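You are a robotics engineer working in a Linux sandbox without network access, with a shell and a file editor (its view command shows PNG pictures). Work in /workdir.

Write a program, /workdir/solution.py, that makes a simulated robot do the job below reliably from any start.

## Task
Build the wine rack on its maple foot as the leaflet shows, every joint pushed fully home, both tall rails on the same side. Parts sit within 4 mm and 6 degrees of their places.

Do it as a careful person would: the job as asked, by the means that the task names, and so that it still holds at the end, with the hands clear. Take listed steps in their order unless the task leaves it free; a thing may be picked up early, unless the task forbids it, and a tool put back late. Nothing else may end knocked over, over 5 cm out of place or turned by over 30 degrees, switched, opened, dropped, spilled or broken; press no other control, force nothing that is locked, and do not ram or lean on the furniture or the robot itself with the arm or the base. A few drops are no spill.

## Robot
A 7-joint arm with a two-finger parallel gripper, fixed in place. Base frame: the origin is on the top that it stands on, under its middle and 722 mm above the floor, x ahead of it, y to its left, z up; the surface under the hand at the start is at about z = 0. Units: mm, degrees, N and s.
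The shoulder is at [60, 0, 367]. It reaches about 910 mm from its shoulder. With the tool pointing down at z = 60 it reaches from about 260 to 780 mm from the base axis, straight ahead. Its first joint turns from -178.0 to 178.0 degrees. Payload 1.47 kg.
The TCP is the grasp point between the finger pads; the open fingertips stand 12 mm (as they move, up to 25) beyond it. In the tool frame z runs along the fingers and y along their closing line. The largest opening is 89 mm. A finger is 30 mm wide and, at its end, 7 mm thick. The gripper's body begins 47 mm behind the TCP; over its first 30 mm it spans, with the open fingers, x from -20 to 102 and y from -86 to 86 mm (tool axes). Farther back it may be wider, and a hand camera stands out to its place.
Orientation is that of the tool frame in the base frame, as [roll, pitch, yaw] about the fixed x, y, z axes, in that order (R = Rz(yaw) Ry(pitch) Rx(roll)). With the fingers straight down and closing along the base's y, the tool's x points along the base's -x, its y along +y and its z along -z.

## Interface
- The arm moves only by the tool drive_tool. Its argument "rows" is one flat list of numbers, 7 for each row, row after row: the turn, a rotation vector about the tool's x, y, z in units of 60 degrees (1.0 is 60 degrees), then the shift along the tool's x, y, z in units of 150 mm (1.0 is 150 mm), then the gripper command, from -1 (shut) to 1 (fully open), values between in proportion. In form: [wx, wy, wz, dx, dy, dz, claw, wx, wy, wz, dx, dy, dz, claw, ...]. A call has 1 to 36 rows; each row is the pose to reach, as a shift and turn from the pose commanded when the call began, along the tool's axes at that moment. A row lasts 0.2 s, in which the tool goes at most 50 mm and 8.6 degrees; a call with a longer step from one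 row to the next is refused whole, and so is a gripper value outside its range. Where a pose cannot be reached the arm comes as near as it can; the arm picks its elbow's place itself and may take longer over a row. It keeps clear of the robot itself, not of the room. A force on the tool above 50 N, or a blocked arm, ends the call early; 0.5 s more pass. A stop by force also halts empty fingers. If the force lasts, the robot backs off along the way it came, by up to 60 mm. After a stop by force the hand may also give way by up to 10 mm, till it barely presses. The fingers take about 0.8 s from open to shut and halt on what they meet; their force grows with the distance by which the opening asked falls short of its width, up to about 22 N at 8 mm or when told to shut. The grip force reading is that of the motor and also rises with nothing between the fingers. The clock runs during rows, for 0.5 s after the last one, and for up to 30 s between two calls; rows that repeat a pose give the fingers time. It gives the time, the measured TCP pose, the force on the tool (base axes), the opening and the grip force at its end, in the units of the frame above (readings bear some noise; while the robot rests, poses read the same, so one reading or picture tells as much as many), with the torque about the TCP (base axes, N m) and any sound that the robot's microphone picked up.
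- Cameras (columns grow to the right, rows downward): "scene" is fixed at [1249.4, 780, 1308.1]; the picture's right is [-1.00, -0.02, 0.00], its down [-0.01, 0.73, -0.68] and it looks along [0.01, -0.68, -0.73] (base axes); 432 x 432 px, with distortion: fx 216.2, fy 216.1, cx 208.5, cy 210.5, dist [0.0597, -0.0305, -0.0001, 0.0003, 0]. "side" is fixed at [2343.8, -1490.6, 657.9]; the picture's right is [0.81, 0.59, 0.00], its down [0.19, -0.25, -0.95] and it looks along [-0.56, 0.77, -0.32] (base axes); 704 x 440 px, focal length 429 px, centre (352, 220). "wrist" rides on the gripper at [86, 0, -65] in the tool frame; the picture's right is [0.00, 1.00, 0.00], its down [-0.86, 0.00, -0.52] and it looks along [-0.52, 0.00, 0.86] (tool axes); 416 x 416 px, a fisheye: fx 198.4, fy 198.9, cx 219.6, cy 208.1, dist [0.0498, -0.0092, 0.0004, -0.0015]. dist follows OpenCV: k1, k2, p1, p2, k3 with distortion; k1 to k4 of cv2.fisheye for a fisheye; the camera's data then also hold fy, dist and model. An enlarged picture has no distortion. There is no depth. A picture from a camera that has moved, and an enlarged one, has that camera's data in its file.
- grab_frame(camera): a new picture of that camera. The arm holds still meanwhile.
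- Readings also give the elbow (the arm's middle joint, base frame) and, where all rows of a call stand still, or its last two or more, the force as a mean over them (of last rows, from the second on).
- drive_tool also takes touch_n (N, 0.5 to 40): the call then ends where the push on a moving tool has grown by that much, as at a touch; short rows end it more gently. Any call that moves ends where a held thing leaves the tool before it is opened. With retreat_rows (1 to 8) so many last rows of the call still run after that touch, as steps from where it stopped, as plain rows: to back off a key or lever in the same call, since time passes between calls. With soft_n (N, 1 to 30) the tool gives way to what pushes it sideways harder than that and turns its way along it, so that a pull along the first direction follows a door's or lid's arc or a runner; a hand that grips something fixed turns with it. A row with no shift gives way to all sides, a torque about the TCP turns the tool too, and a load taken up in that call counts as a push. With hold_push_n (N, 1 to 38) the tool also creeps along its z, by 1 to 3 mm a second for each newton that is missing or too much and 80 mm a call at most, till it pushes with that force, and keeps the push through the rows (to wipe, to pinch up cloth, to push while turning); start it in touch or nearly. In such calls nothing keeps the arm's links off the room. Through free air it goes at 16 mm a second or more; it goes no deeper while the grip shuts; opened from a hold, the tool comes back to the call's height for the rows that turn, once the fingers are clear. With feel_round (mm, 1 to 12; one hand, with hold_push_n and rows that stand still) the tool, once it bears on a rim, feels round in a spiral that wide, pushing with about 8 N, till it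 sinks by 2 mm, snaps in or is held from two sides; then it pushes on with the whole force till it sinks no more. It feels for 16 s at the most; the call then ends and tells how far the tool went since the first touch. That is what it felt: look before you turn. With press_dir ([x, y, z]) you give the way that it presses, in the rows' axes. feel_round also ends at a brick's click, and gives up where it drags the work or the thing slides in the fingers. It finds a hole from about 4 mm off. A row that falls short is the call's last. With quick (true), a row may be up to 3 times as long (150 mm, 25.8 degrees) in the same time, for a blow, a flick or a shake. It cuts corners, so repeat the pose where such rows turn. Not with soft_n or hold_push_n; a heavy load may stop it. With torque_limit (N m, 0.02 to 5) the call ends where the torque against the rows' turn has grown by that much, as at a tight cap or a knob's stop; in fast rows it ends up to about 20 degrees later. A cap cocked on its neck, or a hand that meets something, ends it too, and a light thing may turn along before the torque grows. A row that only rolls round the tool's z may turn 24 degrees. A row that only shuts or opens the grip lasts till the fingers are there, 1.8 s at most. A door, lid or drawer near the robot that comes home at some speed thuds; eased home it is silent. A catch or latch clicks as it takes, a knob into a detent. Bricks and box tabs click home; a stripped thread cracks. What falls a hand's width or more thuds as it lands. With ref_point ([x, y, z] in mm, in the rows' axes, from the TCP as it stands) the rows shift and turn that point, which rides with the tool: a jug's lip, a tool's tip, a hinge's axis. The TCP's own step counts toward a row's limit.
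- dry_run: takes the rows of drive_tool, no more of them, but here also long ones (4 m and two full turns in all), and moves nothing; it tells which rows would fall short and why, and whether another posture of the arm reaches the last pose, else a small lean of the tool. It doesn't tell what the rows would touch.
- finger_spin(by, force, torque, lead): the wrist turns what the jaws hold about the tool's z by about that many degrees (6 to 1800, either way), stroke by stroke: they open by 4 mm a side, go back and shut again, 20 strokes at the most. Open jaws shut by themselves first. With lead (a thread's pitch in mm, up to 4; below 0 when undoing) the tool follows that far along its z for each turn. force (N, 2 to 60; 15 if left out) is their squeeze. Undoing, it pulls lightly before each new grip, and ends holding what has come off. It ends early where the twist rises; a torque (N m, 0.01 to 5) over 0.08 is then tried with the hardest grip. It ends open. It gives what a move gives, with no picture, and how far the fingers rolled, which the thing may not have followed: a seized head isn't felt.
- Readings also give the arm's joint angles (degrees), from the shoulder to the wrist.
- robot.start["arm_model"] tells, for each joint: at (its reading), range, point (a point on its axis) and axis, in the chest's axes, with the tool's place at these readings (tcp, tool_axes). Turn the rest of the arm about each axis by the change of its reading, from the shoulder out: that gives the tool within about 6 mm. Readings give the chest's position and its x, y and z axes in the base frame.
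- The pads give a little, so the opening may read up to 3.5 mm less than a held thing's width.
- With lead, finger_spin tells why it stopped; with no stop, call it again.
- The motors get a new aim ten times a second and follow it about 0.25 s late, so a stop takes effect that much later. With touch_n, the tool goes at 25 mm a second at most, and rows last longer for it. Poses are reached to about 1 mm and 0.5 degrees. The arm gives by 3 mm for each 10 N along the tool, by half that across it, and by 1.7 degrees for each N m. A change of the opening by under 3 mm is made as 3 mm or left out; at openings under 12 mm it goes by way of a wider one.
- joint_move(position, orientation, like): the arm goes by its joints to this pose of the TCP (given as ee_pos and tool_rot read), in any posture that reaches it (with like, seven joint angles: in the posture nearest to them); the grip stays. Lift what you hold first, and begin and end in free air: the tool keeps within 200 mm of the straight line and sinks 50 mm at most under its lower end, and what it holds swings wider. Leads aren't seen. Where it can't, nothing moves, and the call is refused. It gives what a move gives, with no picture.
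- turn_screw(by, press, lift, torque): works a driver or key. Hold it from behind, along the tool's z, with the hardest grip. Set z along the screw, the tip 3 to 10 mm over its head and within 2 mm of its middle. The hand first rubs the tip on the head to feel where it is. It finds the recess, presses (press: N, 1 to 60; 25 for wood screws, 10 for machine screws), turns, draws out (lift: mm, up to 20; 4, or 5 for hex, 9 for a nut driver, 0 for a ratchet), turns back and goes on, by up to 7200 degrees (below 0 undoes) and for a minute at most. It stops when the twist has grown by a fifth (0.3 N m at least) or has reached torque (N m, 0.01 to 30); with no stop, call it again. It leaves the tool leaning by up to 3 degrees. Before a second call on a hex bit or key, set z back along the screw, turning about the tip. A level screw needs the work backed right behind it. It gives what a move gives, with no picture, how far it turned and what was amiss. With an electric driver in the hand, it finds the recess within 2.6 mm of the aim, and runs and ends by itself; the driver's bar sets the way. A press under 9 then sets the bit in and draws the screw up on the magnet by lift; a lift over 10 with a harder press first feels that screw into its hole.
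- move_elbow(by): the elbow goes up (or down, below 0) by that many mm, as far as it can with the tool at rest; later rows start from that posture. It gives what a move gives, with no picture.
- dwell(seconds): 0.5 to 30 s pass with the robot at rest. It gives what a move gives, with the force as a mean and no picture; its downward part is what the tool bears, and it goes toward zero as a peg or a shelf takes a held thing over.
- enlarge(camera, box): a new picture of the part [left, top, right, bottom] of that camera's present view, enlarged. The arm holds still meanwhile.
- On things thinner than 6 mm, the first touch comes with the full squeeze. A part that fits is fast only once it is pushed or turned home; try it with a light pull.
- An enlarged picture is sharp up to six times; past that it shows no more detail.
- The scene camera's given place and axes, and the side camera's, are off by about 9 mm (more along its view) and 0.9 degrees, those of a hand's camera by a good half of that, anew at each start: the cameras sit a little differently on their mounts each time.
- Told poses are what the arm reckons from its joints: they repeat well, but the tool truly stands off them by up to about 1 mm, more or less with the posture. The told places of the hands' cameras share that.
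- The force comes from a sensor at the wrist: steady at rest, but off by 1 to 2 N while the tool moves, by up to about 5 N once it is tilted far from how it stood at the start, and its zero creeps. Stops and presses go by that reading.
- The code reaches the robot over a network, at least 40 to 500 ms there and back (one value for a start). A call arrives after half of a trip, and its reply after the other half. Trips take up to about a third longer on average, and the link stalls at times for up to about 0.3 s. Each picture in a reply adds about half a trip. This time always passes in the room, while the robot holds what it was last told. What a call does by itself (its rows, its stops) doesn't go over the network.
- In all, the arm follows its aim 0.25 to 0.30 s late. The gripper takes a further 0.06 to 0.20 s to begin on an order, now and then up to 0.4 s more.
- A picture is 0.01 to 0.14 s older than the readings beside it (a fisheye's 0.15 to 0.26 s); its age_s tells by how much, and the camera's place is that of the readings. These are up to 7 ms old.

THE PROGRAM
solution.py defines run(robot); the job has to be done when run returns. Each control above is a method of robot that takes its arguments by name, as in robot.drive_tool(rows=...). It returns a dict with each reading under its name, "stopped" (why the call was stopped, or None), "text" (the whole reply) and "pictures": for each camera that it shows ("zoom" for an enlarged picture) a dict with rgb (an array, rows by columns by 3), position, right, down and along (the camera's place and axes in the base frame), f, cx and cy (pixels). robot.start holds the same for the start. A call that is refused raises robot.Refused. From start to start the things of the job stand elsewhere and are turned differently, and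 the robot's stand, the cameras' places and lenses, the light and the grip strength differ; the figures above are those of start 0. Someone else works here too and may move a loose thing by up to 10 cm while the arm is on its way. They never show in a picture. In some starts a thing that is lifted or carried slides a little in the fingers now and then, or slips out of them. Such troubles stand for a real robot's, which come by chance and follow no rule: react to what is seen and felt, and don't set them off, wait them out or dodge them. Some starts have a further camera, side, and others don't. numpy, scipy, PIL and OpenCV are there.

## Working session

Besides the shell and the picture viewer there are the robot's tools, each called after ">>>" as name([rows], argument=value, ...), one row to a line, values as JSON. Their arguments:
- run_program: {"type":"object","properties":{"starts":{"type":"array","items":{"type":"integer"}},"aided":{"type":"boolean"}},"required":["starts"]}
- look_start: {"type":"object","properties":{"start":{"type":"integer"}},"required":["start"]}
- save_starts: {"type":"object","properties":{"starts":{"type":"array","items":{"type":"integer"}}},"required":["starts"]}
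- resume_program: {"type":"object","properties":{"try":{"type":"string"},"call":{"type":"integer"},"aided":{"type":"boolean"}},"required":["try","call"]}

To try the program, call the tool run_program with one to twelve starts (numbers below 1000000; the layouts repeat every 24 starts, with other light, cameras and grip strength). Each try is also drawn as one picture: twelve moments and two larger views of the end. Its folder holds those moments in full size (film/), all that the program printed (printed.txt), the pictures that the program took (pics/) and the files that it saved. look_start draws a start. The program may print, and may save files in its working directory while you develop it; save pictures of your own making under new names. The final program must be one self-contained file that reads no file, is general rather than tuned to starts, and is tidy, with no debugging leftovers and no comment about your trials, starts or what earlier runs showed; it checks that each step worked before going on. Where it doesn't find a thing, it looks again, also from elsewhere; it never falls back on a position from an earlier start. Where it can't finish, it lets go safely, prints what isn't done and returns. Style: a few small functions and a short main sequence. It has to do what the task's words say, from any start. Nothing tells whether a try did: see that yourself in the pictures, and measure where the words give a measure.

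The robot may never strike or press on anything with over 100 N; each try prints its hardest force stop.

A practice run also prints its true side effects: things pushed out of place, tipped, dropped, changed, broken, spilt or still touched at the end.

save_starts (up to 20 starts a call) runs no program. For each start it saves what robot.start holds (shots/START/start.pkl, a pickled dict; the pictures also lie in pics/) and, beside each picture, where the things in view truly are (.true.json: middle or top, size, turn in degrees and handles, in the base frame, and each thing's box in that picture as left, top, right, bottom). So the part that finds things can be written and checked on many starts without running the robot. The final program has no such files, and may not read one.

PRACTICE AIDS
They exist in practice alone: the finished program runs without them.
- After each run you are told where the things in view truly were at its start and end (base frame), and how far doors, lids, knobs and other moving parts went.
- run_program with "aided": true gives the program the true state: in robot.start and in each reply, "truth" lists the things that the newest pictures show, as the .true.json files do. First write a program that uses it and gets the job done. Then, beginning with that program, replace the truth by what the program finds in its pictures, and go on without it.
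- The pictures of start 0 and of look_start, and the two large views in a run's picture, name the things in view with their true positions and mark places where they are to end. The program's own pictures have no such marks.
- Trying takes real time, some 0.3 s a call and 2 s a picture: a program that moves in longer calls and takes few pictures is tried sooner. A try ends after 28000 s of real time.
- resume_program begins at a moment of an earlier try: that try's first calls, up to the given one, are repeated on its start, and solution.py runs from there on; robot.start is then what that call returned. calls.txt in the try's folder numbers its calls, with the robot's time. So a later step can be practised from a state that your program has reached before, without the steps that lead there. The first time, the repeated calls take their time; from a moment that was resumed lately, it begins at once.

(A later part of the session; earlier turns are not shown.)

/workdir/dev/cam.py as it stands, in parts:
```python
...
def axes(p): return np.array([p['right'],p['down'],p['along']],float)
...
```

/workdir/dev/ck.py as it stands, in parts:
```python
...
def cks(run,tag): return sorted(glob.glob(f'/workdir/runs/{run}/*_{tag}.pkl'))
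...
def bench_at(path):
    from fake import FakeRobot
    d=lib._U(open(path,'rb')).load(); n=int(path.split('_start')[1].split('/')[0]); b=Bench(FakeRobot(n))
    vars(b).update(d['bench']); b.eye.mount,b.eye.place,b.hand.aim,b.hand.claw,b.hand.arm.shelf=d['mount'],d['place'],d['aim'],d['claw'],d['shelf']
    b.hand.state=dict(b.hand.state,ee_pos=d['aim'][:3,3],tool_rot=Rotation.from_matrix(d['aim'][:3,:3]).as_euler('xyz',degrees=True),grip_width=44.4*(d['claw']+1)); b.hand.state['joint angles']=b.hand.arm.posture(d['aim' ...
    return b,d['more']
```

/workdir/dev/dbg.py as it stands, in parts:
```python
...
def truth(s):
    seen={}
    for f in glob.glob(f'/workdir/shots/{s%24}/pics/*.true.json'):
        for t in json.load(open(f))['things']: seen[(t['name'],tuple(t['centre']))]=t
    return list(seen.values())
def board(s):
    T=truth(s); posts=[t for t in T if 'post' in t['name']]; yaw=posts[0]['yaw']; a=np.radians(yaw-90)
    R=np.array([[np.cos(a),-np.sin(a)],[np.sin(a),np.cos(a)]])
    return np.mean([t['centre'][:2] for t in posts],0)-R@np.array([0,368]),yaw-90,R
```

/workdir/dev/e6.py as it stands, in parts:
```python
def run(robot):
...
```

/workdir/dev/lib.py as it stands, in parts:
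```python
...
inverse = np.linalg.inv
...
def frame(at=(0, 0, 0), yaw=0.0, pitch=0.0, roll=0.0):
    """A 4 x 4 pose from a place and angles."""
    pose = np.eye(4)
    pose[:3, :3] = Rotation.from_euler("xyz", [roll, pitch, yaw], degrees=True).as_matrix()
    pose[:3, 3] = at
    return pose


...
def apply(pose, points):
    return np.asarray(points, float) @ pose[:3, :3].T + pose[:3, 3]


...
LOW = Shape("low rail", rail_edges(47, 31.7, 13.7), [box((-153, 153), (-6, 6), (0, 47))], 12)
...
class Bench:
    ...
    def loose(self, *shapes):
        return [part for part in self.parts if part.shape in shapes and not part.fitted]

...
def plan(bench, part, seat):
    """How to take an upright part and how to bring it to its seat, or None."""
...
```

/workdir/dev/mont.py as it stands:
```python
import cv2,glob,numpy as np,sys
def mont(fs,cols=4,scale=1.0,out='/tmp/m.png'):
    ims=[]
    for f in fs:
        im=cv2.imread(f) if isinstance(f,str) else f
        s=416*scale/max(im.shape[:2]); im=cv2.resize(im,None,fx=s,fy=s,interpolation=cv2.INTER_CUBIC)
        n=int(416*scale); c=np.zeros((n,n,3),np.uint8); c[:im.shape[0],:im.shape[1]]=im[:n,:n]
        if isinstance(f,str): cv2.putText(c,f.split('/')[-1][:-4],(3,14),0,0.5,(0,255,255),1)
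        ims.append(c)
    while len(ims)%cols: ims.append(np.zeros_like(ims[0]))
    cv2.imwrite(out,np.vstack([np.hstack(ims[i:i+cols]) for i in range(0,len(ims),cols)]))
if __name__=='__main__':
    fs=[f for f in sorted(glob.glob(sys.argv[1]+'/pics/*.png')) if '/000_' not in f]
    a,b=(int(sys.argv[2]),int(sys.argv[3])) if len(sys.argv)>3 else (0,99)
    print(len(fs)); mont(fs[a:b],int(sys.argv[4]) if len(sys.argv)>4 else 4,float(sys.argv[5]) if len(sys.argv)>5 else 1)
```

```bash
cd /workdir/dev; cat p4_bench.py p5_survey.py
```

```text
# ---------------------------------------------------------------- the bench, and getting about over it

BOARD_TOP = 12
BOARD = box((-130, 190), (-400, 400), (-BOARD_TOP, 0))  # these five are in the frame of the foot
SHELF_EDGE = (-335, 0, 688)
POST_HOLDER = box((-97, 157), (351, 385), (0, 18))
BEHIND_BOARD = [box((-500, -175), (-340, 130), (-12, 100)), box((-500, -240), (-340, 230), (-12, 260))]
UNSEEN = Shape("unseen things", FOOT.edges, [box((-130, 190), (-400, 400), (0, 165))], 0)
TABLE = box((-1500, 1500), (-1500, 1500), (-50, 0))


class Trouble(Exception):
    """A step did not go as it should."""


class Bench:
    """The robot, and what it knows of the things in front of it."""

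    def __init__(self, robot):
        self.hand = Hand(robot)
        self.eye = Eye(self.hand)
        self.foot, self.site, self.parts, self.fixtures = None, None, [], STAND + [TABLE]
        self.held, self.in_hand, self.slots = None, None, []

    def set_site(self, foot):
        self.foot, self.site = Part(FOOT, foot), foot
        self.foot.fitted = True
        self.parts = [self.foot, Part(UNSEEN, foot)]
        self.fixtures = STAND + [TABLE] + moved_boxes(foot, [BOARD, POST_HOLDER] + BEHIND_BOARD)
        self.hand.arm.shelf = foot @ frame(SHELF_EDGE)

    def floor(self, at):
        """The height of the board or the table at places."""
        return BOARD_TOP * (np.abs(apply(inverse(self.site @ BOARD[0]), at)) < BOARD[1])[..., :2].all(-1)

    def others(self, *skipped):
        return [b for part in self.parts if part not in (self.held, *skipped) and part.shape is not UNSEEN for b in part.boxes]

    def obstacles(self, *skipped):
        return self.fixtures + [b for part in self.parts if part not in (self.held, *skipped) for b in part.boxes]

    def loose(self, *shapes):
        return [part for part in self.parts if part.shape in shapes and not part.fitted]

    def leg_is_clear(self, start, end, ends):
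        """Whether the hand and its load stay clear on a move by the joints, more widely away from the route's ends."""
        points = np.r_[BODY_SKIN, finger_skin(round(self.hand.width))]
        if self.held:
            points = np.r_[points, apply(self.in_hand, self.held.shape.skin)]
        obstacles = self.obstacles()
        for share in np.linspace(0, 1, int(np.abs(end - start).max() / 3) + 4)[1:]:
            tool = self.hand.arm.chain(start + share * (end - start))[2]
            margin = min(22, 2 + 0.15 * length(ends - tool[:3, 3], axis=1).min())
            if clearance(apply(tool, points), obstacles) < margin:
                return False
        return True

    def route(self, goal):
        """Poses and postures that lead to the goal: straight there, or by way of higher places."""
        arm, here = self.hand.arm, self.hand.pose
        last, ends = arm.posture(goal), np.array([here[:3, 3], goal[:3, 3]])
        if last is None:
            return None
        for back, level, shift in product((0, 60), (0, 150, 220, 290, 360), (0, 60, 140)):
            vias = [backed(here, back), backed(goal, back)]
            for pose in vias[:]:
                out = (pose[:3, 3] - arm.shoulder) * [1, 1, 0]
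                step = unit(out) * np.clip(500 - length(out), -shift, shift) + Z * max(level - pose[2, 3], 0)
                vias[-1:-1] = [shifted(pose, step)] * int(length(step) > 10)
            stops = [(pose, joints) for pose in (vias if back else vias[1:-1]) if (joints := arm.posture(pose)) is not None]
            stops.append((goal, last))
            postures = [self.hand.joints] + [joints for _, joints in stops]
            if all(self.leg_is_clear(a, b, ends) for a, b in zip(postures, postures[1:])):
                return stops
        return None

    def travel(self, *goals):
        """Goes to the first of the goals that there is a clear way to."""
        stops = next(filter(None, map(self.route, goals)), None)
        if not stops:
            raise Trouble("there is no clear way")
        for pose, joints in stops:
            if not self.hand.swing(pose, joints):
                raise Trouble("the arm was stopped on its way")

    def viewpoints(self, target, distance, turns=(0, 45, -45, 90, -90), pitches=(16, 0, -16, -32)):
        """Tool poses from which the camera has the target in free view."""
        bearing = heading(target - self.hand.arm.shoulder)
        for pitch, turn in product(pitches, turns):
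            pose = downward([0, 0, 0], bearing + turn, pitch)
            yield shifted(pose, target - apply(pose, self.eye.place[:3, 3] + distance * unit(np.array([-0.28, 0, 1]))))


def sight_foot(bench, view, area):
    """The foot as a view shows it, with its x away from the robot, and the support for that."""
    guesses = [pose for lift in (-8, 0, 8) for pose, score in by_edges(FOOT, [view], area, BOARD_TOP + lift, 2) if score > 0.3]
    pose, support = max((refine(FOOT, pose, [view], [8, 8, 8, 0.5, 0.5, 3]) for pose in guesses),
                        key=lambda fit: fit[1], default=(area[0], 0))
    return pose @ frame(yaw=180 * ((pose[:3, 3] - bench.hand.arm.shoulder) @ pose[:3, 0] < 0)), support


def find_foot(bench):
    """Looks round from where the hand is, turning only the wrist."""
    hand, first = bench.hand, bench.hand.joints
    for spin in (0, 80, 160, 240):
        joints = first - np.r_[np.zeros(6), np.sign(first[6]) * spin]
        if spin:
            hand.swing(hand.aim @ frame(yaw=joints[6] - hand.joints[6]), joints)
        view = bench.eye.wide()
        pose, support = sight_foot(bench, view, around(view.camera[:3, 3], 480))
        log("foot", spin, pose[:3, 3], support)  # DEBUG
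        if support > 0.85:
            return frame([*pose[:2, 3], BOARD_TOP], heading(pose[:3, 0]))
    raise Trouble("the foot is not to be seen")


def unfolding(arm, now):
    """Postures that turn the elbow out from under the shelf, stand the upper arm up and bring the joints into line."""
    front = heading(arm.shelf[:3, 0])

    def postures(turn):
        first = np.clip(now[0] + turn, front - 165, 165)
        return np.array([now, [first, *now[1:]], [first, *now[1:]] + np.array([0, 0, 0, -15, 0, 15, 0]),
                         [first, 0, front - first, 103, 0, 77, now[6]], [front, 12, 0, 103, 0, 65, 0]])

    def room(path):
        return sum(min(arm.elbow_room(joints), 65) for a, b in zip(path, path[1:]) for joints in np.linspace(a, b, 8))
    return max(map(postures, (0, 15, -15, 30, -30, 45, 60, 75)), key=room)[1:]


def unfold(hand):
    for joints in unfolding(hand.arm, hand.joints):
        if np.abs(joints - hand.joints).max() > 1 and not hand.take_posture(joints):
            raise Trouble("the arm was stopped while it unfolded")
        log("unfold", joints, hand.joints)  # DEBUG


def calibrate(bench):
    """Finds how the camera sits on the hand, and the foot's exact place, from several views of the foot."""
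    guess, eye, sightings = bench.foot.pose, bench.eye, []
    for turn, x, y in ((-80, 40, 0), (0, 0, -60), (80, 60, -20), (0, 60, 40)):
        yaw = heading(guess[:3, 3] - bench.hand.arm.shoulder) + turn
        bench.travel(*(downward(apply(guess, [x + out, y, 205]), yaw) for out in (0, 40, 80)))
        view = eye.wide()
        pose = sight_foot(bench, view, around(guess[:3, 3], 130))[0]
        views = [eye.close(apply(pose, [[-115, y, 26], [115, y, 26]])) for y in (-BAR_Y, BAR_Y)]
        pose, support = refine(FOOT, pose, views, [3, 3, 3, 1, 1, 1], (2, 1, 1))
        log("sighting", between(guess, pose), support)  # DEBUG
        if support > 0.85:
            sightings.append((view.camera, inverse(view.camera) @ pose))
    if len(sightings) < 3:
        raise Trouble("the foot could not be measured")

    def foot(x):
        return guess @ frame([x[6], x[7], 0], x[8])

    def misfit(x):
        gaps = [between(foot(x), camera @ nudge(x[:6]) @ seen) * [1, 1, 1, 2, 2, 4] for camera, seen in sightings]
        return np.r_[np.ravel(gaps), x[:3] / 20, x[3:6] / 3]
    fit = least_squares(misfit, np.zeros(9))
    log("mount", fit.x[:6], "foot", foot(fit.x)[:3, 3], heading(foot(fit.x)[:3, 0]), "worst", np.abs(fit.fun).max())  # DEBUG
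    eye.mount = nudge(fit.x[:6])
    bench.set_site(foot(fit.x))


# ---------------------------------------------------------------- finding the loose parts

KIT = {TALL: 2, LOW: 2, RUNNER: 2, POST: 4, FINIAL: 4}
STATIONS = ((30, -280), (30, -100), (100, 100), (100, 280), (-60, 200), (60, 380), (-120, 330))
SEARCHED = box((-290, 310), (-470, 480), (0, 0))
RED, WALNUT = (0.0, 0.5), (0.48, 0.78)


def lying(shape, at, yaw):
    """A turned part on its side, with its middle above a place on the ground and its top towards yaw."""
    return frame(at + Z * shape.bands[:, 0].max(), yaw, pitch=90) @ frame(-Z * shape.height / 2)


def slack_of(shape, pose, shift, turn):
    """How a part that rests on level ground can differ from a pose."""
    if shape.bands is None:
        return [shift, shift, 0, 0, 0, turn]
    return [shift, shift, 0, 0, 0, 0] if pose[2, 2] > 0.9 else [0.5, shift, shift, 10 * turn, 2, 0]


def best_fit(shape, poses, views, others=()):
    """The best of several guesses at a resting part's pose, refined, and its support."""
    fits = [refine(shape, pose, views, slack_of(shape, pose, 4, 2), others=others, pivot=Z * shape.height / 2)
            for pose in poses]
    return max(fits, key=lambda fit: fit[1])


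def finial_poses(at):
    return [frame(at)] + [lying(FINIAL, at, yaw) for yaw in range(0, 360, 45)]


def missing(bench, shape):
    return KIT[shape] - sum(part.shape is shape for part in bench.parts)


def admit(bench, sightings, least):
    """Adds the best supported sightings that do not lie inside a known part."""
    for shape, pose, support in sorted(sightings, key=lambda sighting: -sighting[2]):
        core = apply(pose, np.outer([-0.5, -0.25, 0, 0.25, 0.5], X * shape.skin[:, 0].max()) + Z * shape.height * 0.7)
        if support > least and missing(bench, shape) and clearance(core, bench.others()) > 2:
            bench.parts.append(Part(shape, pose))
            log("seen", shape.name, between(bench.site, pose), pose[:3, 3], support)  # DEBUG


def identify(bench, views):
    """Finds the parts that are not known yet in the views."""
    area, board = moved_boxes(bench.site, [SEARCHED, BOARD])
    for base in (BOARD_TOP, 0):
        admit(bench, [(shape, *best_fit(shape, [pose], views, bench.others())) for shape in (TALL, LOW, RUNNER)
                      if missing(bench, shape) for pose, _ in by_edges(shape, views, area, base, 5)], 0.76)
    if missing(bench, POST):
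        places = by_colour(views, level_grid(board, BOARD_TOP + 2), (70, 95, 120, 140), WALNUT, bench.others(), 6)
        admit(bench, [(POST, *best_fit(POST, [frame(at)], views, bench.others())) for at in places], 0.6)
    ground = level_grid(area, 0)
    ground[..., 2] = bench.floor(ground)
    places = by_colour(views, ground, (13,), RED, bench.others(), 6)
    admit(bench, [(FINIAL, *best_fit(FINIAL, finial_poses(at), views, bench.others())) for at in places], 0.55)


def survey(bench):
    """Looks over the board from several sides, and forgets where the loose parts were before."""
    views = []
    for x, y in STATIONS:
        bench.travel(*bench.viewpoints(apply(bench.site, [x, y, 0]), 340))
        views.append(bench.eye.wide())
    import pickle; pickle.dump(dict(foot=bench.site,views=[v.__dict__ for v in views]),open('survey.pkl','wb'))  # DEBUG
    bench.parts = [part for part in bench.parts if part.fitted]
    identify(bench, views)
```

```bash
cd /workdir/dev; cat p6_handling.py p7_work.py p9_debug.py e6.py
```

```text
# ---------------------------------------------------------------- planning grips

BACK, LIFT = 55, 22
ENTRY = {RUNNER: 40, POST: 16, FINIAL: 14}  # how far above its seat a part begins to engage
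LEAN = 16
HOVER = {TALL: 85, LOW: 85, RUNNER: 65, POST: 40, FINIAL: 40}


class Slot:
    """A place in the rack, given by points on the parts in other slots."""

    def __init__(self, shape, *anchors):
        self.shape, self.anchors, self.part = shape, anchors, None

    @property
    def seat(self):
        points = [apply(slot.part.pose, point) for slot, point in self.anchors]
        return frame(np.mean(points, 0), heading(points[-1] - points[0]))


def entries(shape):
    """Ways into a seat, as poses relative to it. A rail leans, dips one edge into its notches, is brought up
    against their walls and straightens there; the other parts are led in by their chamfers."""
    if shape in ENTRY:
        return [[frame(Z * (ENTRY[shape] + 5))]]

    def leaning(side, roll, gap, depth):
        return frame([0, side * 6.3, 26], roll=-side * roll) @ frame([0, -side * (6 + gap), -13 - depth])
    stages = [(LEAN, 4, 2), *np.linspace((LEAN, -1, 2), (0, -2, 2.5), 9), (0, -2, 5), (0, 0.3, 8)]
    return [[raised(leaning(side, *stages[0]), 22)] + [leaning(side, *stage) for stage in stages] for side in (1, -1)]


def pinch(x, low, pitch=0, roll=0):
    """The tool in a part's frame: it closes along y at x, with the lowest corner of its pads at the height low."""
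    tool = frame(roll=roll) @ downward([0, 0, 0], 0, pitch)
    spot = apply(tool, [-np.clip(pitch / 3, -7, 7), 0, PAD_REACH - 8])
    corners = apply(tool, [[side * PAD_HALF, 0, PAD_REACH] for side in (-1, 1)])
    return shifted(tool, [x - spot[0], -spot[1], low - corners[:, 2].min()])


def grips(shape):
    """Ways to hold an upright part, the best first."""
    if shape is POST:
        return [pinch(0, 115, pitch) for pitch in (0, -15, 15, -30, 30, -45, 45)]
    if shape is FINIAL:
        return [pinch(x, low, pitch) for (x, low), pitch in product(
            ((0, 3), (6, 3), (-6, 3), (0, 14.5)), (0, -15, 15, -25, 25, -35, 35, 45, 55))]
    if shape is RUNNER:
        return [pinch(x, low, pitch) for low, x, pitch in product((4, 14), (0, 25, -25), (0, -15, 15, -30, 30))]
    leans = product((0, 10, -10, 20, -20), (36, 28), ((0, 0), (0, 15), (0, -15), (0, 35), (-42, 35)))
    crests = product((0, 10, -10), (20, 14), ((42, 0), (-42, 0)))
    return [pinch(x, shape.height - deep, pitch, roll) for roll, deep, (x, pitch) in [*leans, *crests]]


def twins(bench, shape, pose, grip):
    """The tool poses at which a grip holds a part alike, those that turn the wrist least first."""
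    bearing = heading(pose[:3, 3] - bench.hand.arm.shoulder)
    tools = [pose @ frame(yaw=yaw) @ grip for yaw in range(0, 360, 180 if shape.bands is None else 15)]
    return sorted(tools, key=lambda tool: abs(wrap(heading(tool[:3, 0]) - bearing)))


def room_for(bench, part, poses):
    """The widest of some openings with which the hand is free at all the poses, if the arm reaches them."""
    obstacles = bench.obstacles(part)

    def free(points, margin):
        return all(clearance(apply(pose, points), obstacles) > margin for pose in poses)
    opening = free(BODY_SKIN, 7) and next((w for w in part.shape.width + np.array([16, 10, 6]) if free(finger_skin(w), 2)), 0)
    return opening if opening and all(bench.hand.arm.posture(pose) is not None for pose in poses) else 0


def way_in(bench, part, tools):
    """The first of the tool poses at which the part can be taken, and the opening for it."""
    for tool in tools:
        if opening := room_for(bench, part, [tool, backed(tool, BACK), backed(raised(tool, LIFT), BACK)]):
            return tool, opening
    return None


def way_out(bench, part, seat, grip):
    """A tool pose at which the part is in its seat, the opening to let go with, and the way into the seat."""
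    for tool in twins(bench, part.shape, seat, grip):
        if opening := room_for(bench, part, [tool, raised(tool, HOVER[part.shape]), backed(tool, BACK)]):
            for entry in entries(part.shape):
                if room_for(bench, part, [tool @ inverse(grip) @ pose @ grip for pose in entry[:2]]):
                    return tool, opening, entry
    return None


def level(grip):
    """The grip as it is once the pads have turned the part square to them."""
    square = frame(roll=np.degrees(np.arcsin(grip[2, 1]))) @ grip
    return shifted(square, -Y * square[1, 3])


def plan(bench, part, seat):
    """How to take an upright part and how to bring it to its seat, or None."""
    for grip in grips(part.shape):
        taking = way_in(bench, part, twins(bench, part.shape, part.pose, grip))
        leaving = taking and way_out(bench, part, seat, level(grip))
        if leaving and bench.route(backed(taking[0], BACK)):
            return grip, taking, leaving
    return None


def leaflet(foot):
    """The slots in the order of the leaflet's steps. The tall rails go on the side away from the robot."""
    base = Slot(FOOT)
    base.part = foot
    sides, ends = ((TALL, RAIL_X), (LOW, -RAIL_X)), (-BAR_Y, BAR_Y)
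    lower = [Slot(shape, *((base, [x, y, 0]) for y in ends)) for shape, x in sides]
    posts = [Slot(POST, (base, [x, y, 10])) for x in (POST_X, -POST_X) for y in ends]
    runners = [Slot(RUNNER, *((base, [x, y, STOREY]) for x in (-POST_X, POST_X))) for y in ends]
    upper = [Slot(shape, *((runner, [x, 0, 0]) for runner in runners)) for shape, x in sides]
    finials = [Slot(FINIAL, (runner, [x, 0, 26])) for x in (POST_X, -POST_X) for runner in runners]
    return [*lower, *posts, *runners, *upper, *finials]


# ---------------------------------------------------------------- taking a part and fitting it

SEARCH = ((0, 0), (-2, 0), (2, 0), (0, 2), (0, -2), (-4, 0), (4, 0))


def features(part):
    """Groups of points that enlarged pictures of a part should take in."""
    if part.shape.bands is not None:
        return [apply(part.pose, part.shape.skin)]
    skin_points = part.shape.skin
    if part.shape is RUNNER and part.fitted:
        return [apply(part.pose, skin_points)]
    along = skin_points[:, int(part.shape is FOOT)]
    return [apply(part.pose, skin_points[side * along > 0.55 * along.max()]) for side in (-1, 1)]


def look_at(bench, groups):
    bench.hand.rest()
    return [bench.eye.close(points) for points in groups]


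def inspect(bench, part):
    """Measures a loose part from where the hand is."""
    views = look_at(bench, features(part))
    save(bench, "inspect", views=views, part=part)  # DEBUG
    pose, support = refine(part.shape, part.pose, views, np.add(slack_of(part.shape, part.pose, 4, 2), [0, 0, 1.5, 0, 0, 0]), others=bench.others(part))
    log("inspect", part.shape.name, between(part.pose, pose), support)  # DEBUG
    if support < 0.6:
        raise Trouble(f"a {part.shape.name} is not where it was")
    part.pose = pose


def take(bench, part, grip, tool, opening):
    hand, on_part = bench.hand, inverse(part.pose) @ tool
    hand.grip(opening)
    bench.travel(backed(tool, BACK))
    inspect(bench, part)
    tool = part.pose @ on_part
    hand.move(backed(tool, BACK - 10))
    if hand.move(tool, touch_n=6):
        raise Trouble(f"the fingers met something on their way to a {part.shape.name}")
    log("at grip", between(tool, hand.pose), hand.force)  # DEBUG
    hand.grip(0)
    log("gripped", hand.width, hand.state["finger_force"], hand.force)  # DEBUG
    bench.held, bench.in_hand = part, inverse(level(grip))
    log("held", part.shape.name, hand.state["time"])  # DEBUG
    hand.move(raised(tool, LIFT), backed(raised(tool, LIFT), BACK), pace=15)
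    log("lifted", hand.width, hand.force, hand.state["stopped"])  # DEBUG
    if not -4 < hand.width - part.shape.width < 3:
        raise Trouble(f"a {part.shape.name} is not in the fingers")


def measure(bench, slot):
    """Measures the held part and what it is to sit on, in the same pictures."""
    hand, part = bench.hand, bench.held
    part.pose = hand.pose @ bench.in_hand
    supports = list({anchor.part: None for anchor, _ in slot.anchors})
    views = look_at(bench, features(part) + [points for below in supports for points in features(below)])
    save(bench, "measure", views=views, part=part, supports=supports)  # DEBUG
    pivot, flat = apply(inverse(bench.in_hand), [0, 0, PAD_REACH - 10]), part.shape.bands is None
    pose, support = refine(part.shape, part.pose, views, [1, 1, 1, 0.2, 0.1, 0.3 * flat], pivot=pivot)
    slid = refine(part.shape, part.pose, views, [3, 1, 4, 0.2, 4, 0.3 * flat], (8, 5, 3, 2, 1, 1), pivot=pivot)
    log("in hand", between(part.pose, pose), support, between(part.pose, slid[0]), slid[1])  # DEBUG
    if slid[1] > support + 0.1:
        pose, support = slid
    if support < 0.5:
        raise Trouble(f"a {part.shape.name} does not sit in the fingers as it should")
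    part.pose, bench.in_hand = pose, inverse(hand.pose) @ pose
    for below in supports:
        pose, support = refine(below.shape, below.pose, views, [1.5, 1.5, 0.7, 0.1, 0.1, 0.5], (3, 2, 1, 1), bench.others(below) + part.boxes)
        log("support", below.shape.name, between(below.pose, pose), support)  # DEBUG
        if support > 0.6:
            below.pose = pose


def seat_of(bench, slot, tool):
    """The slot's seat, turned as the held part would be with the tool at this pose."""
    seat, carried = slot.seat, heading((tool @ bench.in_hand)[:3, 0])
    turn = wrap(carried - heading(seat[:3, 0]))
    return seat @ frame(yaw=turn if slot.shape.bands is not None else 180 * round(turn / 180))


def insert(bench, slot, tool, entry):
    hand, shape = bench.hand, slot.shape
    bench.travel(raised(tool, HOVER[shape]))
    save(bench, "hover", slot=slot, tool=tool, entry=entry)  # DEBUG
    measure(bench, slot)
    seat, grip = seat_of(bench, slot, tool), inverse(bench.in_hand)
    goal = seat @ grip
    log("correction", between(tool, goal))  # DEBUG
    for shift in SEARCH[:1] if entry[1:] else SEARCH:
        goal = seat @ frame([*shift, 0]) @ grip
        hand.move(goal @ bench.in_hand @ entry[0] @ grip, pace=15)
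        log("above", between(hand.aim, hand.pose), hand.force, hand.state["moment"])  # DEBUG
        if entry[1:]:
            hand.move(*(seat @ pose @ grip for pose in entry[1:]), touch_n=14)
            log("entered", between(hand.aim, hand.pose), hand.force, hand.state["moment"], str(hand.state["stopped"])[:18])  # DEBUG
        hand.move(raised(goal, -5), touch_n=5)
        gap = hand.pose[2, 3] - goal[2, 3]
        log("down", shift, gap, between(goal, hand.pose), hand.force, hand.state["moment"], str(hand.state["stopped"])[:18])  # DEBUG
        if gap < 2.5:
            break
        hand.move(raised(hand.aim, 5))
    else:
        raise Trouble(f"a {shape.name} does not go in")
    hand.move(raised(goal, -10), touch_n=8)
    log("pushed", hand.pose[2, 3] - goal[2, 3], hand.force)  # DEBUG
    hand.move(goal)


def release(bench, opening):
    hand, part = bench.hand, bench.held
    part.pose, bench.held = hand.pose @ bench.in_hand, None
    hand.grip(opening)
    hand.move(backed(hand.aim, BACK), pace=20)


def verify(bench, slot, part):
    seat = slot.seat
    guess = seat if part.shape.bands is None else frame(seat[:3, 3], heading(part.pose[:3, 0]))
    part.pose = guess
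    views = look_at(bench, features(part))
    save(bench, "verify", views=views, part=part)  # DEBUG
    pose, support = refine(part.shape, guess, views, [1, 1, 3, 0.5, 1, 0.5 * (part.shape.bands is None)], others=bench.others(part))
    log("verify", between(guess, pose), support)  # DEBUG
    part.fitted, slot.part = True, part


def fit(bench, slot):
    save(bench, "fit")  # DEBUG
    start = apply(bench.site, [200, 0, 0])
    for part in sorted(bench.loose(slot.shape), key=lambda part: length(part.middle - start)):
        if way := part.upright and plan(bench, part, slot.seat):
            break
    else:
        raise Trouble(f"no {slot.shape.name} can be taken")
    grip, taking, (tool, opening, entry) = way
    log("=====", slot.shape.name, part.middle, between(frame(roll=180), grip), taking[1], opening, bench.hand.state["time"])  # DEBUG
    take(bench, part, grip, *taking)
    insert(bench, slot, tool, entry)
    release(bench, opening)
    verify(bench, slot, part)


import pickle as _pk, io as _io  # DEBUG
np.set_printoptions(precision=2, suppress=True, linewidth=220)  # DEBUG
def log(*a):  # DEBUG
    with open("log.txt", "a") as f: print(*[round(x, 2) if isinstance(x, float) else x for x in a], file=f)  # DEBUG
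_G = dict(TALL=TALL, LOW=LOW, RUNNER=RUNNER, FOOT=FOOT, POST=POST, FINIAL=FINIAL, UNSEEN=UNSEEN, Part=Part, Slot=Slot, View=View)  # DEBUG
class _P(_pk.Pickler):  # DEBUG
    def persistent_id(s, o): return next((k for k, v in _G.items() if v is o), None)  # DEBUG
class _U(_pk.Unpickler):  # DEBUG
    def persistent_load(s, k): return _G[k]  # DEBUG
_view, _count = Eye.view, [-1]  # DEBUG
def _counted(self, picture):  # DEBUG
    v = _view(self, picture); v.n = _count[0]; _count[0] += 1; v.tool = self.hand.pose; v.told = told_pose(picture); return v  # DEBUG
Eye.view = _counted  # DEBUG
def save(b, tag, **more):  # DEBUG
    if "views" in more: more["views"] = [{**vars(v), "image": None} for v in more["views"]]  # DEBUG
    d = dict(bench={k: v for k, v in vars(b).items() if k not in ("hand", "eye")}, mount=b.eye.mount, place=b.eye.place, aim=b.hand.aim, claw=b.hand.claw, shelf=b.hand.arm.shelf, more=more)  # DEBUG
    with open(f"{b.hand.state['time']:06.1f}_{tag}.pkl", "wb") as f: _P(f).dump(d)  # DEBUG
def load(robot, path):  # DEBUG
    d = _U(open(path, "rb")).load(); robot.start["pictures"] = robot.grab_frame(camera="wrist")["pictures"]; b = Bench(robot)  # DEBUG
    vars(b).update(d["bench"]); b.eye.mount, b.eye.place, b.hand.aim, b.hand.claw, b.hand.arm.shelf = d["mount"], d["place"], d["aim"], d["claw"], d["shelf"]  # DEBUG
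    return b, d["more"]  # DEBUG
def run(robot):
    bench = Bench(robot)
    try:
        bench.set_site(find_foot(bench)); unfold(bench.hand); calibrate(bench); survey(bench)
        bench.slots = leaflet(bench.foot)
        for slot in bench.slots:
            fit(bench, slot)
    except Trouble as trouble:
        print("Not done:", trouble, bench.hand.state["time"], bench.hand.state["stopped"])
```

```bash
cd /workdir/dev; cat s4.py fake.py ck.py lg.sh sub.py; ls /workdir /workdir/runs | head -100; ls /workdir/shots | head -40
```

```text
from fake import *
import sys
SH={'tall':TALL,'low':LOW,'runner':RUNNER,'post':POST,'finial':FINIAL}
def scene(s):
    c,yaw,R=dbg.board(s); site=frame([*(c+R@[-30,0]),12],yaw); b=fake(s,site); b.parts=[b.foot]
    for t in dbg.truth(s):
        sh=next((v for k,v in SH.items() if k in t['name'].split()),None)
        if sh is None: continue
        at=np.array(t['centre'])-Z*sh.height/2
        if sh is FINIAL and t['centre'][2]==12: pose=lying(sh,at*[1,1,0],t['yaw'])
        else: pose=frame(at,t['yaw']+(90 if sh is RUNNER else 0))
        b.parts.append(Part(sh,pose))
    return b
def desc(b,g):
    grip,(t1,o1),(t2,o2,_)=g
    e=Rotation.from_matrix((frame(roll=180)@grip)[:3,:3]).as_euler('XYZ',degrees=True)
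    return f"p{e[1]:.0f} r{e[0]:.0f} x{grip[0,3]:.0f} z{grip[2,3]:.0f} o{o1}/{o2} j7 {b.hand.arm.posture(t1)[6]:.0f}/{b.hand.arm.posture(t2)[6]:.0f}"
if __name__=='__main__':
  for s in map(int,sys.argv[1:]):
    b=scene(s); t=time.time(); out=[]
    for slot in leaflet(b.foot):
        for part in sorted(b.loose(slot.shape),key=lambda p:length(p.middle-apply(b.site,[200,0,0]))):
            g=plan(b,part,slot.seat) if part.upright else None
            if g: break
        else:
            if any(p.upright for p in b.loose(slot.shape)): out.append(f"NONE {slot.shape.name} {[(p.middle.round(),p.upright) for p in b.loose(slot.shape)]}")
            part=Part(slot.shape,slot.seat); b.parts.append(part); part.fitted=True; slot.part=part; continue
        d=desc(b,g)
        if len(sys.argv)<6 and not d.startswith(('p0 r0','p-0 r0','p0 r-0','p-0 r-0')): out.append(slot.shape.name+str(part.middle[:2].round())+' '+d)
        part.pose=slot.seat; part.fitted=True; slot.part=part
    print(s,round(time.time()-t,1),*out,sep='\n   ')
from s1 import *
import lib
lib.log=lambda *a: print(*[round(x, 2) if isinstance(x, float) else x for x in a])
class FakeRobot:
    def __init__(s,n): s.start=pickle.load(open(f'/workdir/shots/{n%24}/start.pkl','rb'))
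    def dwell(s,**k): return s.start
    def grab_frame(s,**k): return s.start
def fake(n,site):
    b=Bench(FakeRobot(n)); b.set_site(site); return b
import sys,glob,time; sys.path.insert(0,'/workdir/dev')
from lib import *
import lib, dbg
from mont import mont
lib.log=lambda *a: print(*[round(x, 2) if isinstance(x, float) else x for x in a])
def ck(path):
    d=lib._U(open(path,'rb')).load(); run=path.rsplit('/',1)[0]
    fs=[f for f in sorted(glob.glob(run+'/pics/*.png'),key=lambda f:int(f.split('/')[-1].split('_')[0])) if '/000_' not in f and ('wrist' in f or 'zoom' in f)]
    vs=[]
    for x in d['more'].get('views',[]):
        v=View.__new__(View); v.__dict__.update(x); v.file=fs[v.n]; v.rgb=cv2.imread(v.file)[:,:,::-1].copy(); v.image=cv2.GaussianBlur(v.rgb.astype(np.float32),(0,0),0.7); vs.append(v)
    return d,vs
def cks(run,tag): return sorted(glob.glob(f'/workdir/runs/{run}/*_{tag}.pkl'))
def overlay(v,items,k=2,others=()):
    im=cv2.resize(np.ascontiguousarray(v.rgb[:,:,::-1]),None,fx=k,fy=k,interpolation=cv2.INTER_CUBIC)
    for sh,p in items:
        pts=apply(p,sh.outline(apply(inverse(p),v.camera[:3,3]))[0]); pts=pts[v.shows(pts,others)]
        for a in v.project(pts): cv2.circle(im,tuple(int(round(((x+.5)*k-.5)*16)) for x in a),14,(0,255,0),-1,shift=4)
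    return im
def bench_at(path):
    from fake import FakeRobot
    d=lib._U(open(path,'rb')).load(); n=int(path.split('_start')[1].split('/')[0]); b=Bench(FakeRobot(n))
    vars(b).update(d['bench']); b.eye.mount,b.eye.place,b.hand.aim,b.hand.claw,b.hand.arm.shelf=d['mount'],d['place'],d['aim'],d['claw'],d['shelf']
    b.hand.state=dict(b.hand.state,ee_pos=d['aim'][:3,3],tool_rot=Rotation.from_matrix(d['aim'][:3,:3]).as_euler('xyz',degrees=True),grip_width=44.4*(d['claw']+1)); b.hand.state['joint angles']=b.hand.arm.posture(d['aim'])
    return b,d['more']
#!/bin/bash
# compact log view: lg.sh run [n]
grep -v '^seen\|^unfold\|^sight\|^held\|^pushed\|^gripped\|^at grip\|^above\|^corr\|^lifted' /workdir/runs/$1/log.txt | sed 's/  */ /g; s/\[ /[/g; s/ \]/]/g; s/stopped in row/row/; s/-0\. /0 /g; s/0\. /0 /g; s/-\?0\.\]/0]/g' | cut -c1-${3:-120} | tail -${2:-20}
def sub(p,*pairs):
    p='/workdir/dev/'+p; s=open(p).read()
    for a,b in pairs:
        assert a in s,(p,a); s=s.replace(a,b)
    open(p,'w').write(s)
def cut(p,a,b,new):
    p='/workdir/dev/'+p; s=open(p).read(); i=s.index(a); j=s.index(b,i) if b else len(s)
    open(p,'w').write(s[:i]+new+s[j:])
/workdir:
dev
pics
runs
shots
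solution.py
start0

/workdir/runs:
002_start1
004_start0
005_start0
006_start0
007_start0
008_start2
009_start2
010_start2
011_start2
012_start2
013_start2
014_start0
014_start1
014_start2
015_start2
016_start19
016_start5
017_start0
017_start1
017_start13
017_start17
017_start19
017_start21
017_start4
017_start8
018_start0
018_start1
018_start19
018_start8
019_start3
020_start3
021_start3
022_start3
023_start3
024_start3
025_start3
026_start3
027_start3
028_start3
029_start1
029_start3
030_start1
030_start3
031_start1
031_start2
031_start3
031_start4
031_start5
031_start6
032_start1
032_start2
032_start3
032_start4
032_start5
032_start6
0
1
10
11
12
13
14
15
16
17
18
19
2
20
21
22
23
3
4
5
6
7
8
9
```

View /workdir/start0/pics/000_scene.png

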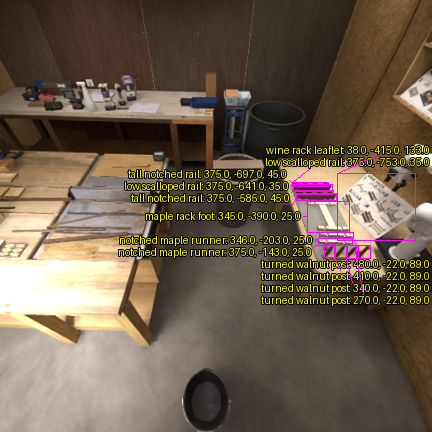

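```bash
cd /workdir/dev; cat dbg.py s1.py | head -70; python3 - <<'E'
from s4 import *
for s in range(24):
    c,yaw,R=dbg.board(s); site=frame([*(c+R@[-30,0]),12],yaw)
    out=[]
    for t in dbg.truth(s):
        if 'finial' in t['name']:
            p=apply(inverse(site),t['centre']); out.append(f"({p[0]:.0f},{p[1]:.0f},z{t['centre'][2]:.0f}|{t['centre'][0]:.0f},{t['centre'][1]:.0f})")
    print(s,c.round(),yaw,*out)
E
```

```text
import json,glob,cv2,numpy as np
def load(path):
    d=json.load(open(path+'.json')); d={k:(np.array(v) if isinstance(v,list) else v) for k,v in d.items()}
    d['rgb']=cv2.imread(path+'.png')[:,:,::-1].copy(); return d
def pics(run): return [f[:-4] for f in sorted(glob.glob(f'/workdir/runs/{run}*/pics/*.png'))]
def show(d,apply,k=2,cols=3,out='/tmp/m.png'):
    from mont import mont
    ims=[];i=0
    for v,p,q,n,sc,found,*_ in d['matches']:
        im=cv2.resize(np.ascontiguousarray(v.rgb[:,:,::-1]),None,fx=k,fy=k,interpolation=cv2.INTER_CUBIC)
        uv=v.project(apply(d['pose'],p))
        for a,b in zip(uv,q):
            c=(0,255,0) if d['good'][i] else (0,0,255); i+=1
            cv2.circle(im,tuple(int(round(((x+.5)*k-.5)*16)) for x in a),16,c,-1,shift=4)
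        ims.append(im)
    mont(ims,min(cols,len(ims)),k*0.7,out)
def truth(s):
    seen={}
    for f in glob.glob(f'/workdir/shots/{s%24}/pics/*.true.json'):
        for t in json.load(open(f))['things']: seen[(t['name'],tuple(t['centre']))]=t
    return list(seen.values())
def board(s):
    T=truth(s); posts=[t for t in T if 'post' in t['name']]; yaw=posts[0]['yaw']; a=np.radians(yaw-90)
    R=np.array([[np.cos(a),-np.sin(a)],[np.sin(a),np.cos(a)]])
    return np.mean([t['centre'][:2] for t in posts],0)-R@np.array([0,368]),yaw-90,R
import sys,pickle,time; sys.path.insert(0,'dev')
from lib import *
import dbg
from mont import mont
def views_of(run):
    d=pickle.load(open(f"/workdir/runs/{run}/survey.pkl",'rb')); vs=[]
    for x in d['views']:
        v=View.__new__(View); v.__dict__.update(x); v.rgb=v.image.clip(0,255).astype(np.uint8); vs.append(v)
    return d['foot'],vs
if __name__=='__main__':
    site,vs=views_of('018_start0')
    v=vs[1]
    rgb=cv2.imread('runs/018_start0/pics/038_zoom.png')
    k=3; im=cv2.resize(rgb,None,fx=k,fy=k,interpolation=cv2.INTER_CUBIC)
    for sh,y in ((TALL,-195),(LOW,-251),(TALL,-307),(LOW,-363)):
        p,s=refine(sh,site@frame([30,y,0]),[vs[0],v,vs[2]],[5,5,0,0,0,2]); print(sh.name,between(site,p),s)
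        pts,_=sh.outline(apply(inverse(p),v.camera[:3,3]))
        for a in v.project(apply(p,pts)): cv2.circle(im,tuple(int(round(((x+.5)*k-.5)*16)) for x in a),16,(0,255,0),-1,shift=4)
    cv2.imwrite('/tmp/m.png',im)
0 [ 375. -390.] 0.0 (-96,327,z27|249,-63) (181,232,z27|526,-158) (-189,274,z12|156,-116)
1 [541. -11.] 45.0 (169,282,z27|440,287) (-62,323,z27|247,153) (-5,305,z27|300,180) (-77,270,z27|274,105)
2 [ 375. -390.] 0.0 (177,380,z27|522,-10) (-106,211,z27|239,-179) (41,319,z27|386,-71) (-64,412,z15|281,22)
3 [541. -11.] 45.0 (121,185,z27|474,184) (182,385,z27|376,369) (-117,237,z27|269,53) (-52,316,z27|259,155)
4 [ 375. -390.] 0.0 (151,38,z27|496,-352) (202,379,z15|547,-11) (173,219,z27|518,-171) (-125,248,z27|220,-142)
5 [470.  60.] 45.0 (172,93,z27|505,226) (180,373,z27|313,430) (158,147,z27|457,255) (189,232,z27|419,337)
6 [541. -11.] 45.0 (171,285,z27|439,291) (141,26,z27|601,86) (-79,308,z27|246,130) (142,140,z27|521,168)
7 [541. -11.] 45.0 (146,116,z27|541,153) (-144,159,z15|305,-21) (134,324,z27|385,292) (-123,251,z27|255,58)
8 [ 375. -390.] 0.0 (-84,293,z27|261,-97) (170,131,z27|515,-259) (-142,291,z15|203,-99)
9 [ 375. -390.] 0.0 (160,144,z27|505,-246) (-124,288,z27|221,-102) (153,231,z27|498,-159) (-138,410,z15|207,20)
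10 [ 375. -390.] 0.0 (186,282,z27|531,-108) (172,161,z27|517,-229) (207,68,z12|552,-322) (141,315,z27|486,-75)
11 [541. -11.] 45.0 (145,89,z27|559,134) (183,343,z27|407,340) (185,163,z27|535,214) (-128,290,z27|224,83)
12 [ 375. -340.] 0.0 (-109,229,z27|236,-111) (-129,289,z27|216,-51) (-28,323,z27|317,-17) (-85,293,z27|260,-47)
13 [ 375. -390.] 0.0 (-50,290,z27|295,-100) (38,325,z27|383,-65) (-160,410,z12|185,20) (147,138,z27|492,-252)
14 [ 375. -390.] 0.0 (204,152,z15|549,-238) (204,38,z15|549,-352) (163,106,z27|508,-284) (-144,156,z15|201,-234)
15 [541. -11.] 45.0 (-123,333,z27|197,117) (141,40,z27|591,96) (171,190,z27|506,223) (-9,293,z27|306,169)
16 [ 375. -390.] 0.0 (169,273,z27|514,-117) (-155,196,z12|190,-194) (121,286,z27|466,-104) (78,314,z27|423,-76)
17 [ 375. -390.] 0.0 (168,185,z27|513,-205) (157,-15,z27|502,-405) (82,424,z12|427,34) (-108,275,z27|237,-115)
18 [ 375. -390.] 0.0 (175,211,z27|520,-179) (189,84,z27|534,-306) (184,338,z27|529,-52) (-157,289,z12|188,-101)
19 [ 375. -340.] 0.0 (165,17,z27|510,-323) (-79,254,z27|266,-86) (105,276,z27|450,-64) (114,226,z27|459,-114)
20 [ 375. -390.] 0.0 (189,242,z27|534,-148) (11,414,z15|356,24) (187,172,z27|532,-218) (-162,379,z12|183,-11)
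21 [ 375. -390.] 0.0 (-124,229,z27|221,-161) (180,229,z27|525,-161) (-185,280,z12|160,-110) (-1,293,z27|344,-97)
22 [ 375. -390.] 0.0 (-129,288,z27|216,-102) (161,145,z27|506,-245) (76,308,z27|421,-82)
23 [ 375. -340.] 0.0 (162,113,z27|507,-227) (-156,167,z12|189,-173) (111,289,z27|456,-51) (154,317,z27|499,-23)
```

```bash
cd /workdir/dev; time python3 s4.py $(seq 0 23) 2>&1 | cut -c1-250
```

```text
0
   10.4
   NONE low rail [(array([ 375., -753.,   35.]), np.True_)]
1
   13.0
2
   40.1
   NONE low rail [(array([ 375., -753.,   35.]), np.True_)]
3
   46.8
   NONE finial [(array([269.,  53.,  27.]), np.True_)]
4
   27.0
   NONE low rail [(array([ 375., -753.,   35.]), np.True_)]
   NONE finial [(array([ 220., -142.,   27.]), np.True_)]
5
   11.5
6
   12.9
7
   43.1
   NONE finial [(array([305., -21.,  15.]), np.True_), (array([255.,  58.,  27.]), np.True_)]
   NONE finial [(array([305., -21.,  15.]), np.True_), (array([255.,  58.,  27.]), np.True_)]
8
   15.5
   NONE low rail [(array([ 372., -670.,   35.]), np.True_), (array([ 375., -753.,   35.]), np.True_)]
   NONE finial [(array([203., -99.,  15.]), np.True_)]
   NONE finial [(array([203., -99.,  15.]), np.True_)]
9
   26.7
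   NONE low rail [(array([ 375., -753.,   35.]), np.True_)]
   NONE finial [(array([ 221., -102.,   27.]), np.True_)]
10
   8.8
   NONE low rail [(array([ 375., -753.,   35.]), np.True_)]
11
   13.1
12
   93.0
   NONE finial [(array([ 236., -111.,   27.]), np.True_)]
13
   13.3
   NONE low rail [(array([ 389., -767.,   37.]), np.True_)]
14
   11.3
   NONE low rail [(array([ 375., -753.,   35.]), np.True_)]
   NONE finial [(array([ 201., -234.,   15.]), np.True_)]
15
   9.9
16
   10.5
   NONE low rail [(array([ 375., -753.,   35.]), np.True_)]
17
   43.6
   NONE low rail [(array([ 375., -753.,   35.]), np.True_)]
   NONE finial [(array([427.,  34.,  12.]), np.False_), (array([ 237., -115.,   27.]), np.True_)]
   NONE finial [(array([427.,  34.,  12.]), np.False_), (array([ 237., -115.,   27.]), np.True_)]
18
   9.3
   NONE low rail [(array([ 375., -753.,   35.]), np.True_)]
19
   13.9
   NONE runner [(array([ 375., -150.,   25.]), np.True_)]
20
   8.9
   NONE low rail [(array([ 375., -753.,   35.]), np.True_)]
21
   49.7
   NONE low rail [(array([ 375., -753.,   35.]), np.True_)]
   NONE finial [(array([ 221., -161.,   27.]), np.True_), (array([ 160., -110.,   12.]), np.False_)]
   NONE finial [(array([ 221., -161.,   27.]), np.True_), (array([ 160., -110.,   12.]), np.False_)]
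22
   33.4
   NONE low rail [(array([ 375., -753.,   35.]), np.True_)]
   NONE finial [(array([ 216., -102.,   27.]), np.True_)]
   NONE finial [(array([ 216., -102.,   27.]), np.True_)]
23
   7.7
real	9m34.338s
user	9m32.102s
sys	0m0.119s
```

```bash
cd /workdir/runs; tail -3 032_start2/calls.txt | cut -c1-200; ls 032_start2/*fit.pkl | tail -1; ls 032_start2 | grep -v pkl; tail -3 032_start4/calls.txt | cut -c1-200; ls 032_start4/*fit.pkl | tail -1; cat ../dev/e7.py ../dev/e8.py; cat 032_start5/printed.txt; ls 032_start2/pics | head -60 | tr '\n' ' '
```

```text
265 420.2 s dwell
266 420.6 s enlarge
267 421.0 s enlarge
032_start2/0420.2_fit.pkl
calls.txt
film
film.png
log.txt
pics
printed.txt
solution.py
270 431.2 s dwell
271 431.5 s enlarge
272 431.9 s enlarge
032_start4/0431.2_fit.pkl
def run(robot):
    import pickle
    robot.start['pictures']=robot.grab_frame(camera='wrist')['pictures']
    b=Bench(robot); h=b.hand; h.claw=-1; b.eye.place[:3,3]=[85.6,-1.35,-63.7]
    b.set_site(frame([520.15,-31.88,12],45.07)); b.parts=[b.foot]; b.eye.mount=nudge([-3.76,1.64,-0.08,0.09,-0.17,0.18])
    rail=Part(TALL,b.site@frame([60,0,8],90,2.6)); b.parts.append(rail); store=[]
    def both(name):
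        h.rest(); vs=[b.eye.close(p) for p in features(rail)+features(b.foot)]+[b.eye.wide()]
        f,sf=refine(FOOT,b.site,vs[:4],[3,3,3,.3,.3,1],others=rail.boxes)
        for roll in (0.01,1):
            r,sr=refine(TALL,rail.pose,vs[:4],[3,3,3,roll,1,1],pivot=Z*60)
            log(name,roll,between(b.site,f),sf,sr,'ends',apply(inverse(f)@r,[[-130,0,13],[130,0,13]]).ravel(),'top',apply(inverse(f)@r,[[-130,0,66],[130,0,66]])[:,0],between(f@frame(yaw=90),r)[3:])
        store.append([v.__dict__ for v in vs])
    both('held')
    h.grip(30); both('open'); h.move(raised(h.aim,50)); both('up50'); h.move(raised(h.aim,40)); h.grip(89); both('up90')
    for dx in (60,-60):
        at=h.aim; h.move(shifted(at,b.site[:3,0]*dx)); both(dx); h.move(at)
    pickle.dump(store,open('v.pkl','wb'))
def run(robot):
    import os
    log(os.getcwd(), os.path.exists('/workdir/runs/020_start3/survey.pkl'))
    robot.start['pictures']=robot.grab_frame(camera='wrist')['pictures']
    b=Bench(robot); h=b.hand; h.claw=-1; b.eye.place[:3,3]=[85.6,-1.35,-63.7]
    b.set_site(frame([520.15,-31.88,12],45.07)); b.parts=[b.foot]; b.eye.mount=nudge([-3.76,1.64,-0.08,0.09,-0.17,0.18])
    b.in_hand=inverse(pinch(0,30)); rail=Part(TALL,h.pose@b.in_hand); b.parts.append(rail); b.held=rail
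    slot=leaflet(b.foot)[0]; tool=h.pose
    measure(b,slot); seat=seat_of(b,slot,tool); side=1; LEAN=16
    def leaning(roll,gap,depth):
        return seat@frame([0, side*6.3, 26], roll=-side*roll) @ frame([0, -side*(6+gap), -13-depth])@inverse(b.in_hand)
    def say(n): log(n, between(h.aim@b.in_hand,h.pose@b.in_hand), h.force, h.state['moment'], str(h.state['stopped'])[:20])
    def go(a,c,n,name):
        h.move(*[leaning(*s) for s in np.linspace(a,c,n+1)[1:]],touch_n=6); say(name)
    first=leaning(LEAN,4,2)
    h.move(raised(first,22),pace=15); say('above')
    h.move(first,touch_n=5); say('dip')
    look_at(b,features(rail))
    go((LEAN,4,2),(LEAN,-1,2),5,'push')
    look_at(b,features(rail))
    go((LEAN,-1,2),(0,-2,2.5),12,'unroll')
    go((0,-2,2.5),(0,-2,5),3,'down')
    go((0,-2,5),(0,0.3,8),3,'back')
    go((0,0.3,8),(0,0.3,16),4,'home')
    log('gap',between(seat,h.pose@b.in_hand))
    h.move(seat@inverse(b.in_hand)); release(b,28); verify(b,slot,rail)
    vs=look_at(b,features(b.foot)); f,s=refine(FOOT,b.site,vs,[3,3,1,.1,.1,1],others=rail.boxes); log('foot',between(b.site,f),s)
Not done: a runner is not where it was 301.2 None
000_scene.json 000_scene.png 000_side.json 000_side.png 000_wrist.json 000_wrist.png 002_wrist.json 002_wrist.png 011_wrist.json 011_wrist.png 012_zoom.json 012_zoom.png 014_zoom.json 014_zoom.png 017_wrist.json 017_wrist.png 019_zoom.json 019_zoom.png 020_zoom.json 020_zoom.png 024_wrist.json 024_wrist.png 025_zoom.json 025_zoom.png 026_zoom.json 026_zoom.png 030_wrist.json 030_wrist.png 031_zoom.json 031_zoom.png 032_zoom.json 032_zoom.png 036_wrist.json 036_wrist.png 040_wrist.json 040_wrist.png 043_wrist.json 043_wrist.png 047_wrist.json 047_wrist.png 050_wrist.json 050_wrist.png 054_wrist.json 054_wrist.png 058_wrist.json 058_wrist.png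 063_zoom.json 063_zoom.png 064_zoom.json 064_zoom.png 074_zoom.json 074_zoom.png 075_zoom.json 075_zoom.png 076_zoom.json 076_zoom.png 077_zoom.json 077_zoom.png 088_zoom.json 088_zoom.png 
```

```bash
cd /workdir/dev; python3 - <<'E'
from ck import *
b,m=bench_at(cks('032_start2','fit')[-1])
p=b.loose(LOW)[0]; print(p.pose)
arm=b.hand.arm
print(arm.points.round(1)); print(arm.axes.round(2)); print(arm.low,arm.high,arm.zero); print(arm.tool)
import cProfile
cProfile.run("print(plan(b,p,b.slots[9].seat))",sort='tottime',filename='/tmp/prof')
import pstats; pstats.Stats('/tmp/prof').sort_stats('tottime').print_stats(8)
E
```

```text
[[   1.     -0.      0.    375.93]
 [   0.      1.      0.   -751.21]
 [   0.      0.      1.     12.  ]
 [   0.      0.      0.      1.  ]]
[[  60.    -0.   366.9]
 [  60.    -0.   366.9]
 [  27.9   35.3  656. ]
 [  70.9    6.3  664.3]
 [ 344.4 -186.1  557.4]
 [ 344.4 -186.1  557.4]
 [ 406.2 -230.5  460.4]]
[[ 0.    0.    1.  ]
 [ 0.74  0.67  0.  ]
 [-0.11  0.12  0.99]
 [ 0.56  0.82 -0.04]
 [ 0.7  -0.5  -0.51]
 [ 0.58  0.81  0.  ]
 [ 0.    0.   -1.  ]]
[-169.   -2. -169.   34. -169.   15. -169.] [169. 112. 169. 175. 169. 172. 169.] [-47.75  -9.38  13.54 129.62   2.6   59.5  144.54]
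[[  -1.      0.      0.    406.31]
 [   0.      1.      0.   -230.36]
 [  -0.      0.     -1.    310.6 ]
 [   0.      0.      0.      1.  ]]
None
Sun Dec 27 06:45:47 2026    /tmp/prof

         1198407 function calls in 2.941 seconds

   Ordered by: internal time
   List reduced from 152 to 8 due to restriction <8>

   ncalls  tottime  percall  cumtime  percall filename:lineno(function)
      732    0.503    0.001    0.866    0.001 /workdir/dev/lib.py:97(clearance)
     3630    0.368    0.000    1.019    0.000 /workdir/dev/lib.py:153(chain)
    29040    0.303    0.000    0.303    0.000 {Rodrigues}
      121    0.196    0.002    1.977    0.016 /workdir/dev/lib.py:164(posture)
    19764    0.189    0.000    0.189    0.000 {built-in method numpy._core._multiarray_umath.c_einsum}
    25410    0.150    0.000    0.493    0.000 /workdir/dev/lib.py:25(nudge)
    26397    0.125    0.000    0.136    0.000 /workdir/dev/lib.py:39(apply)
```

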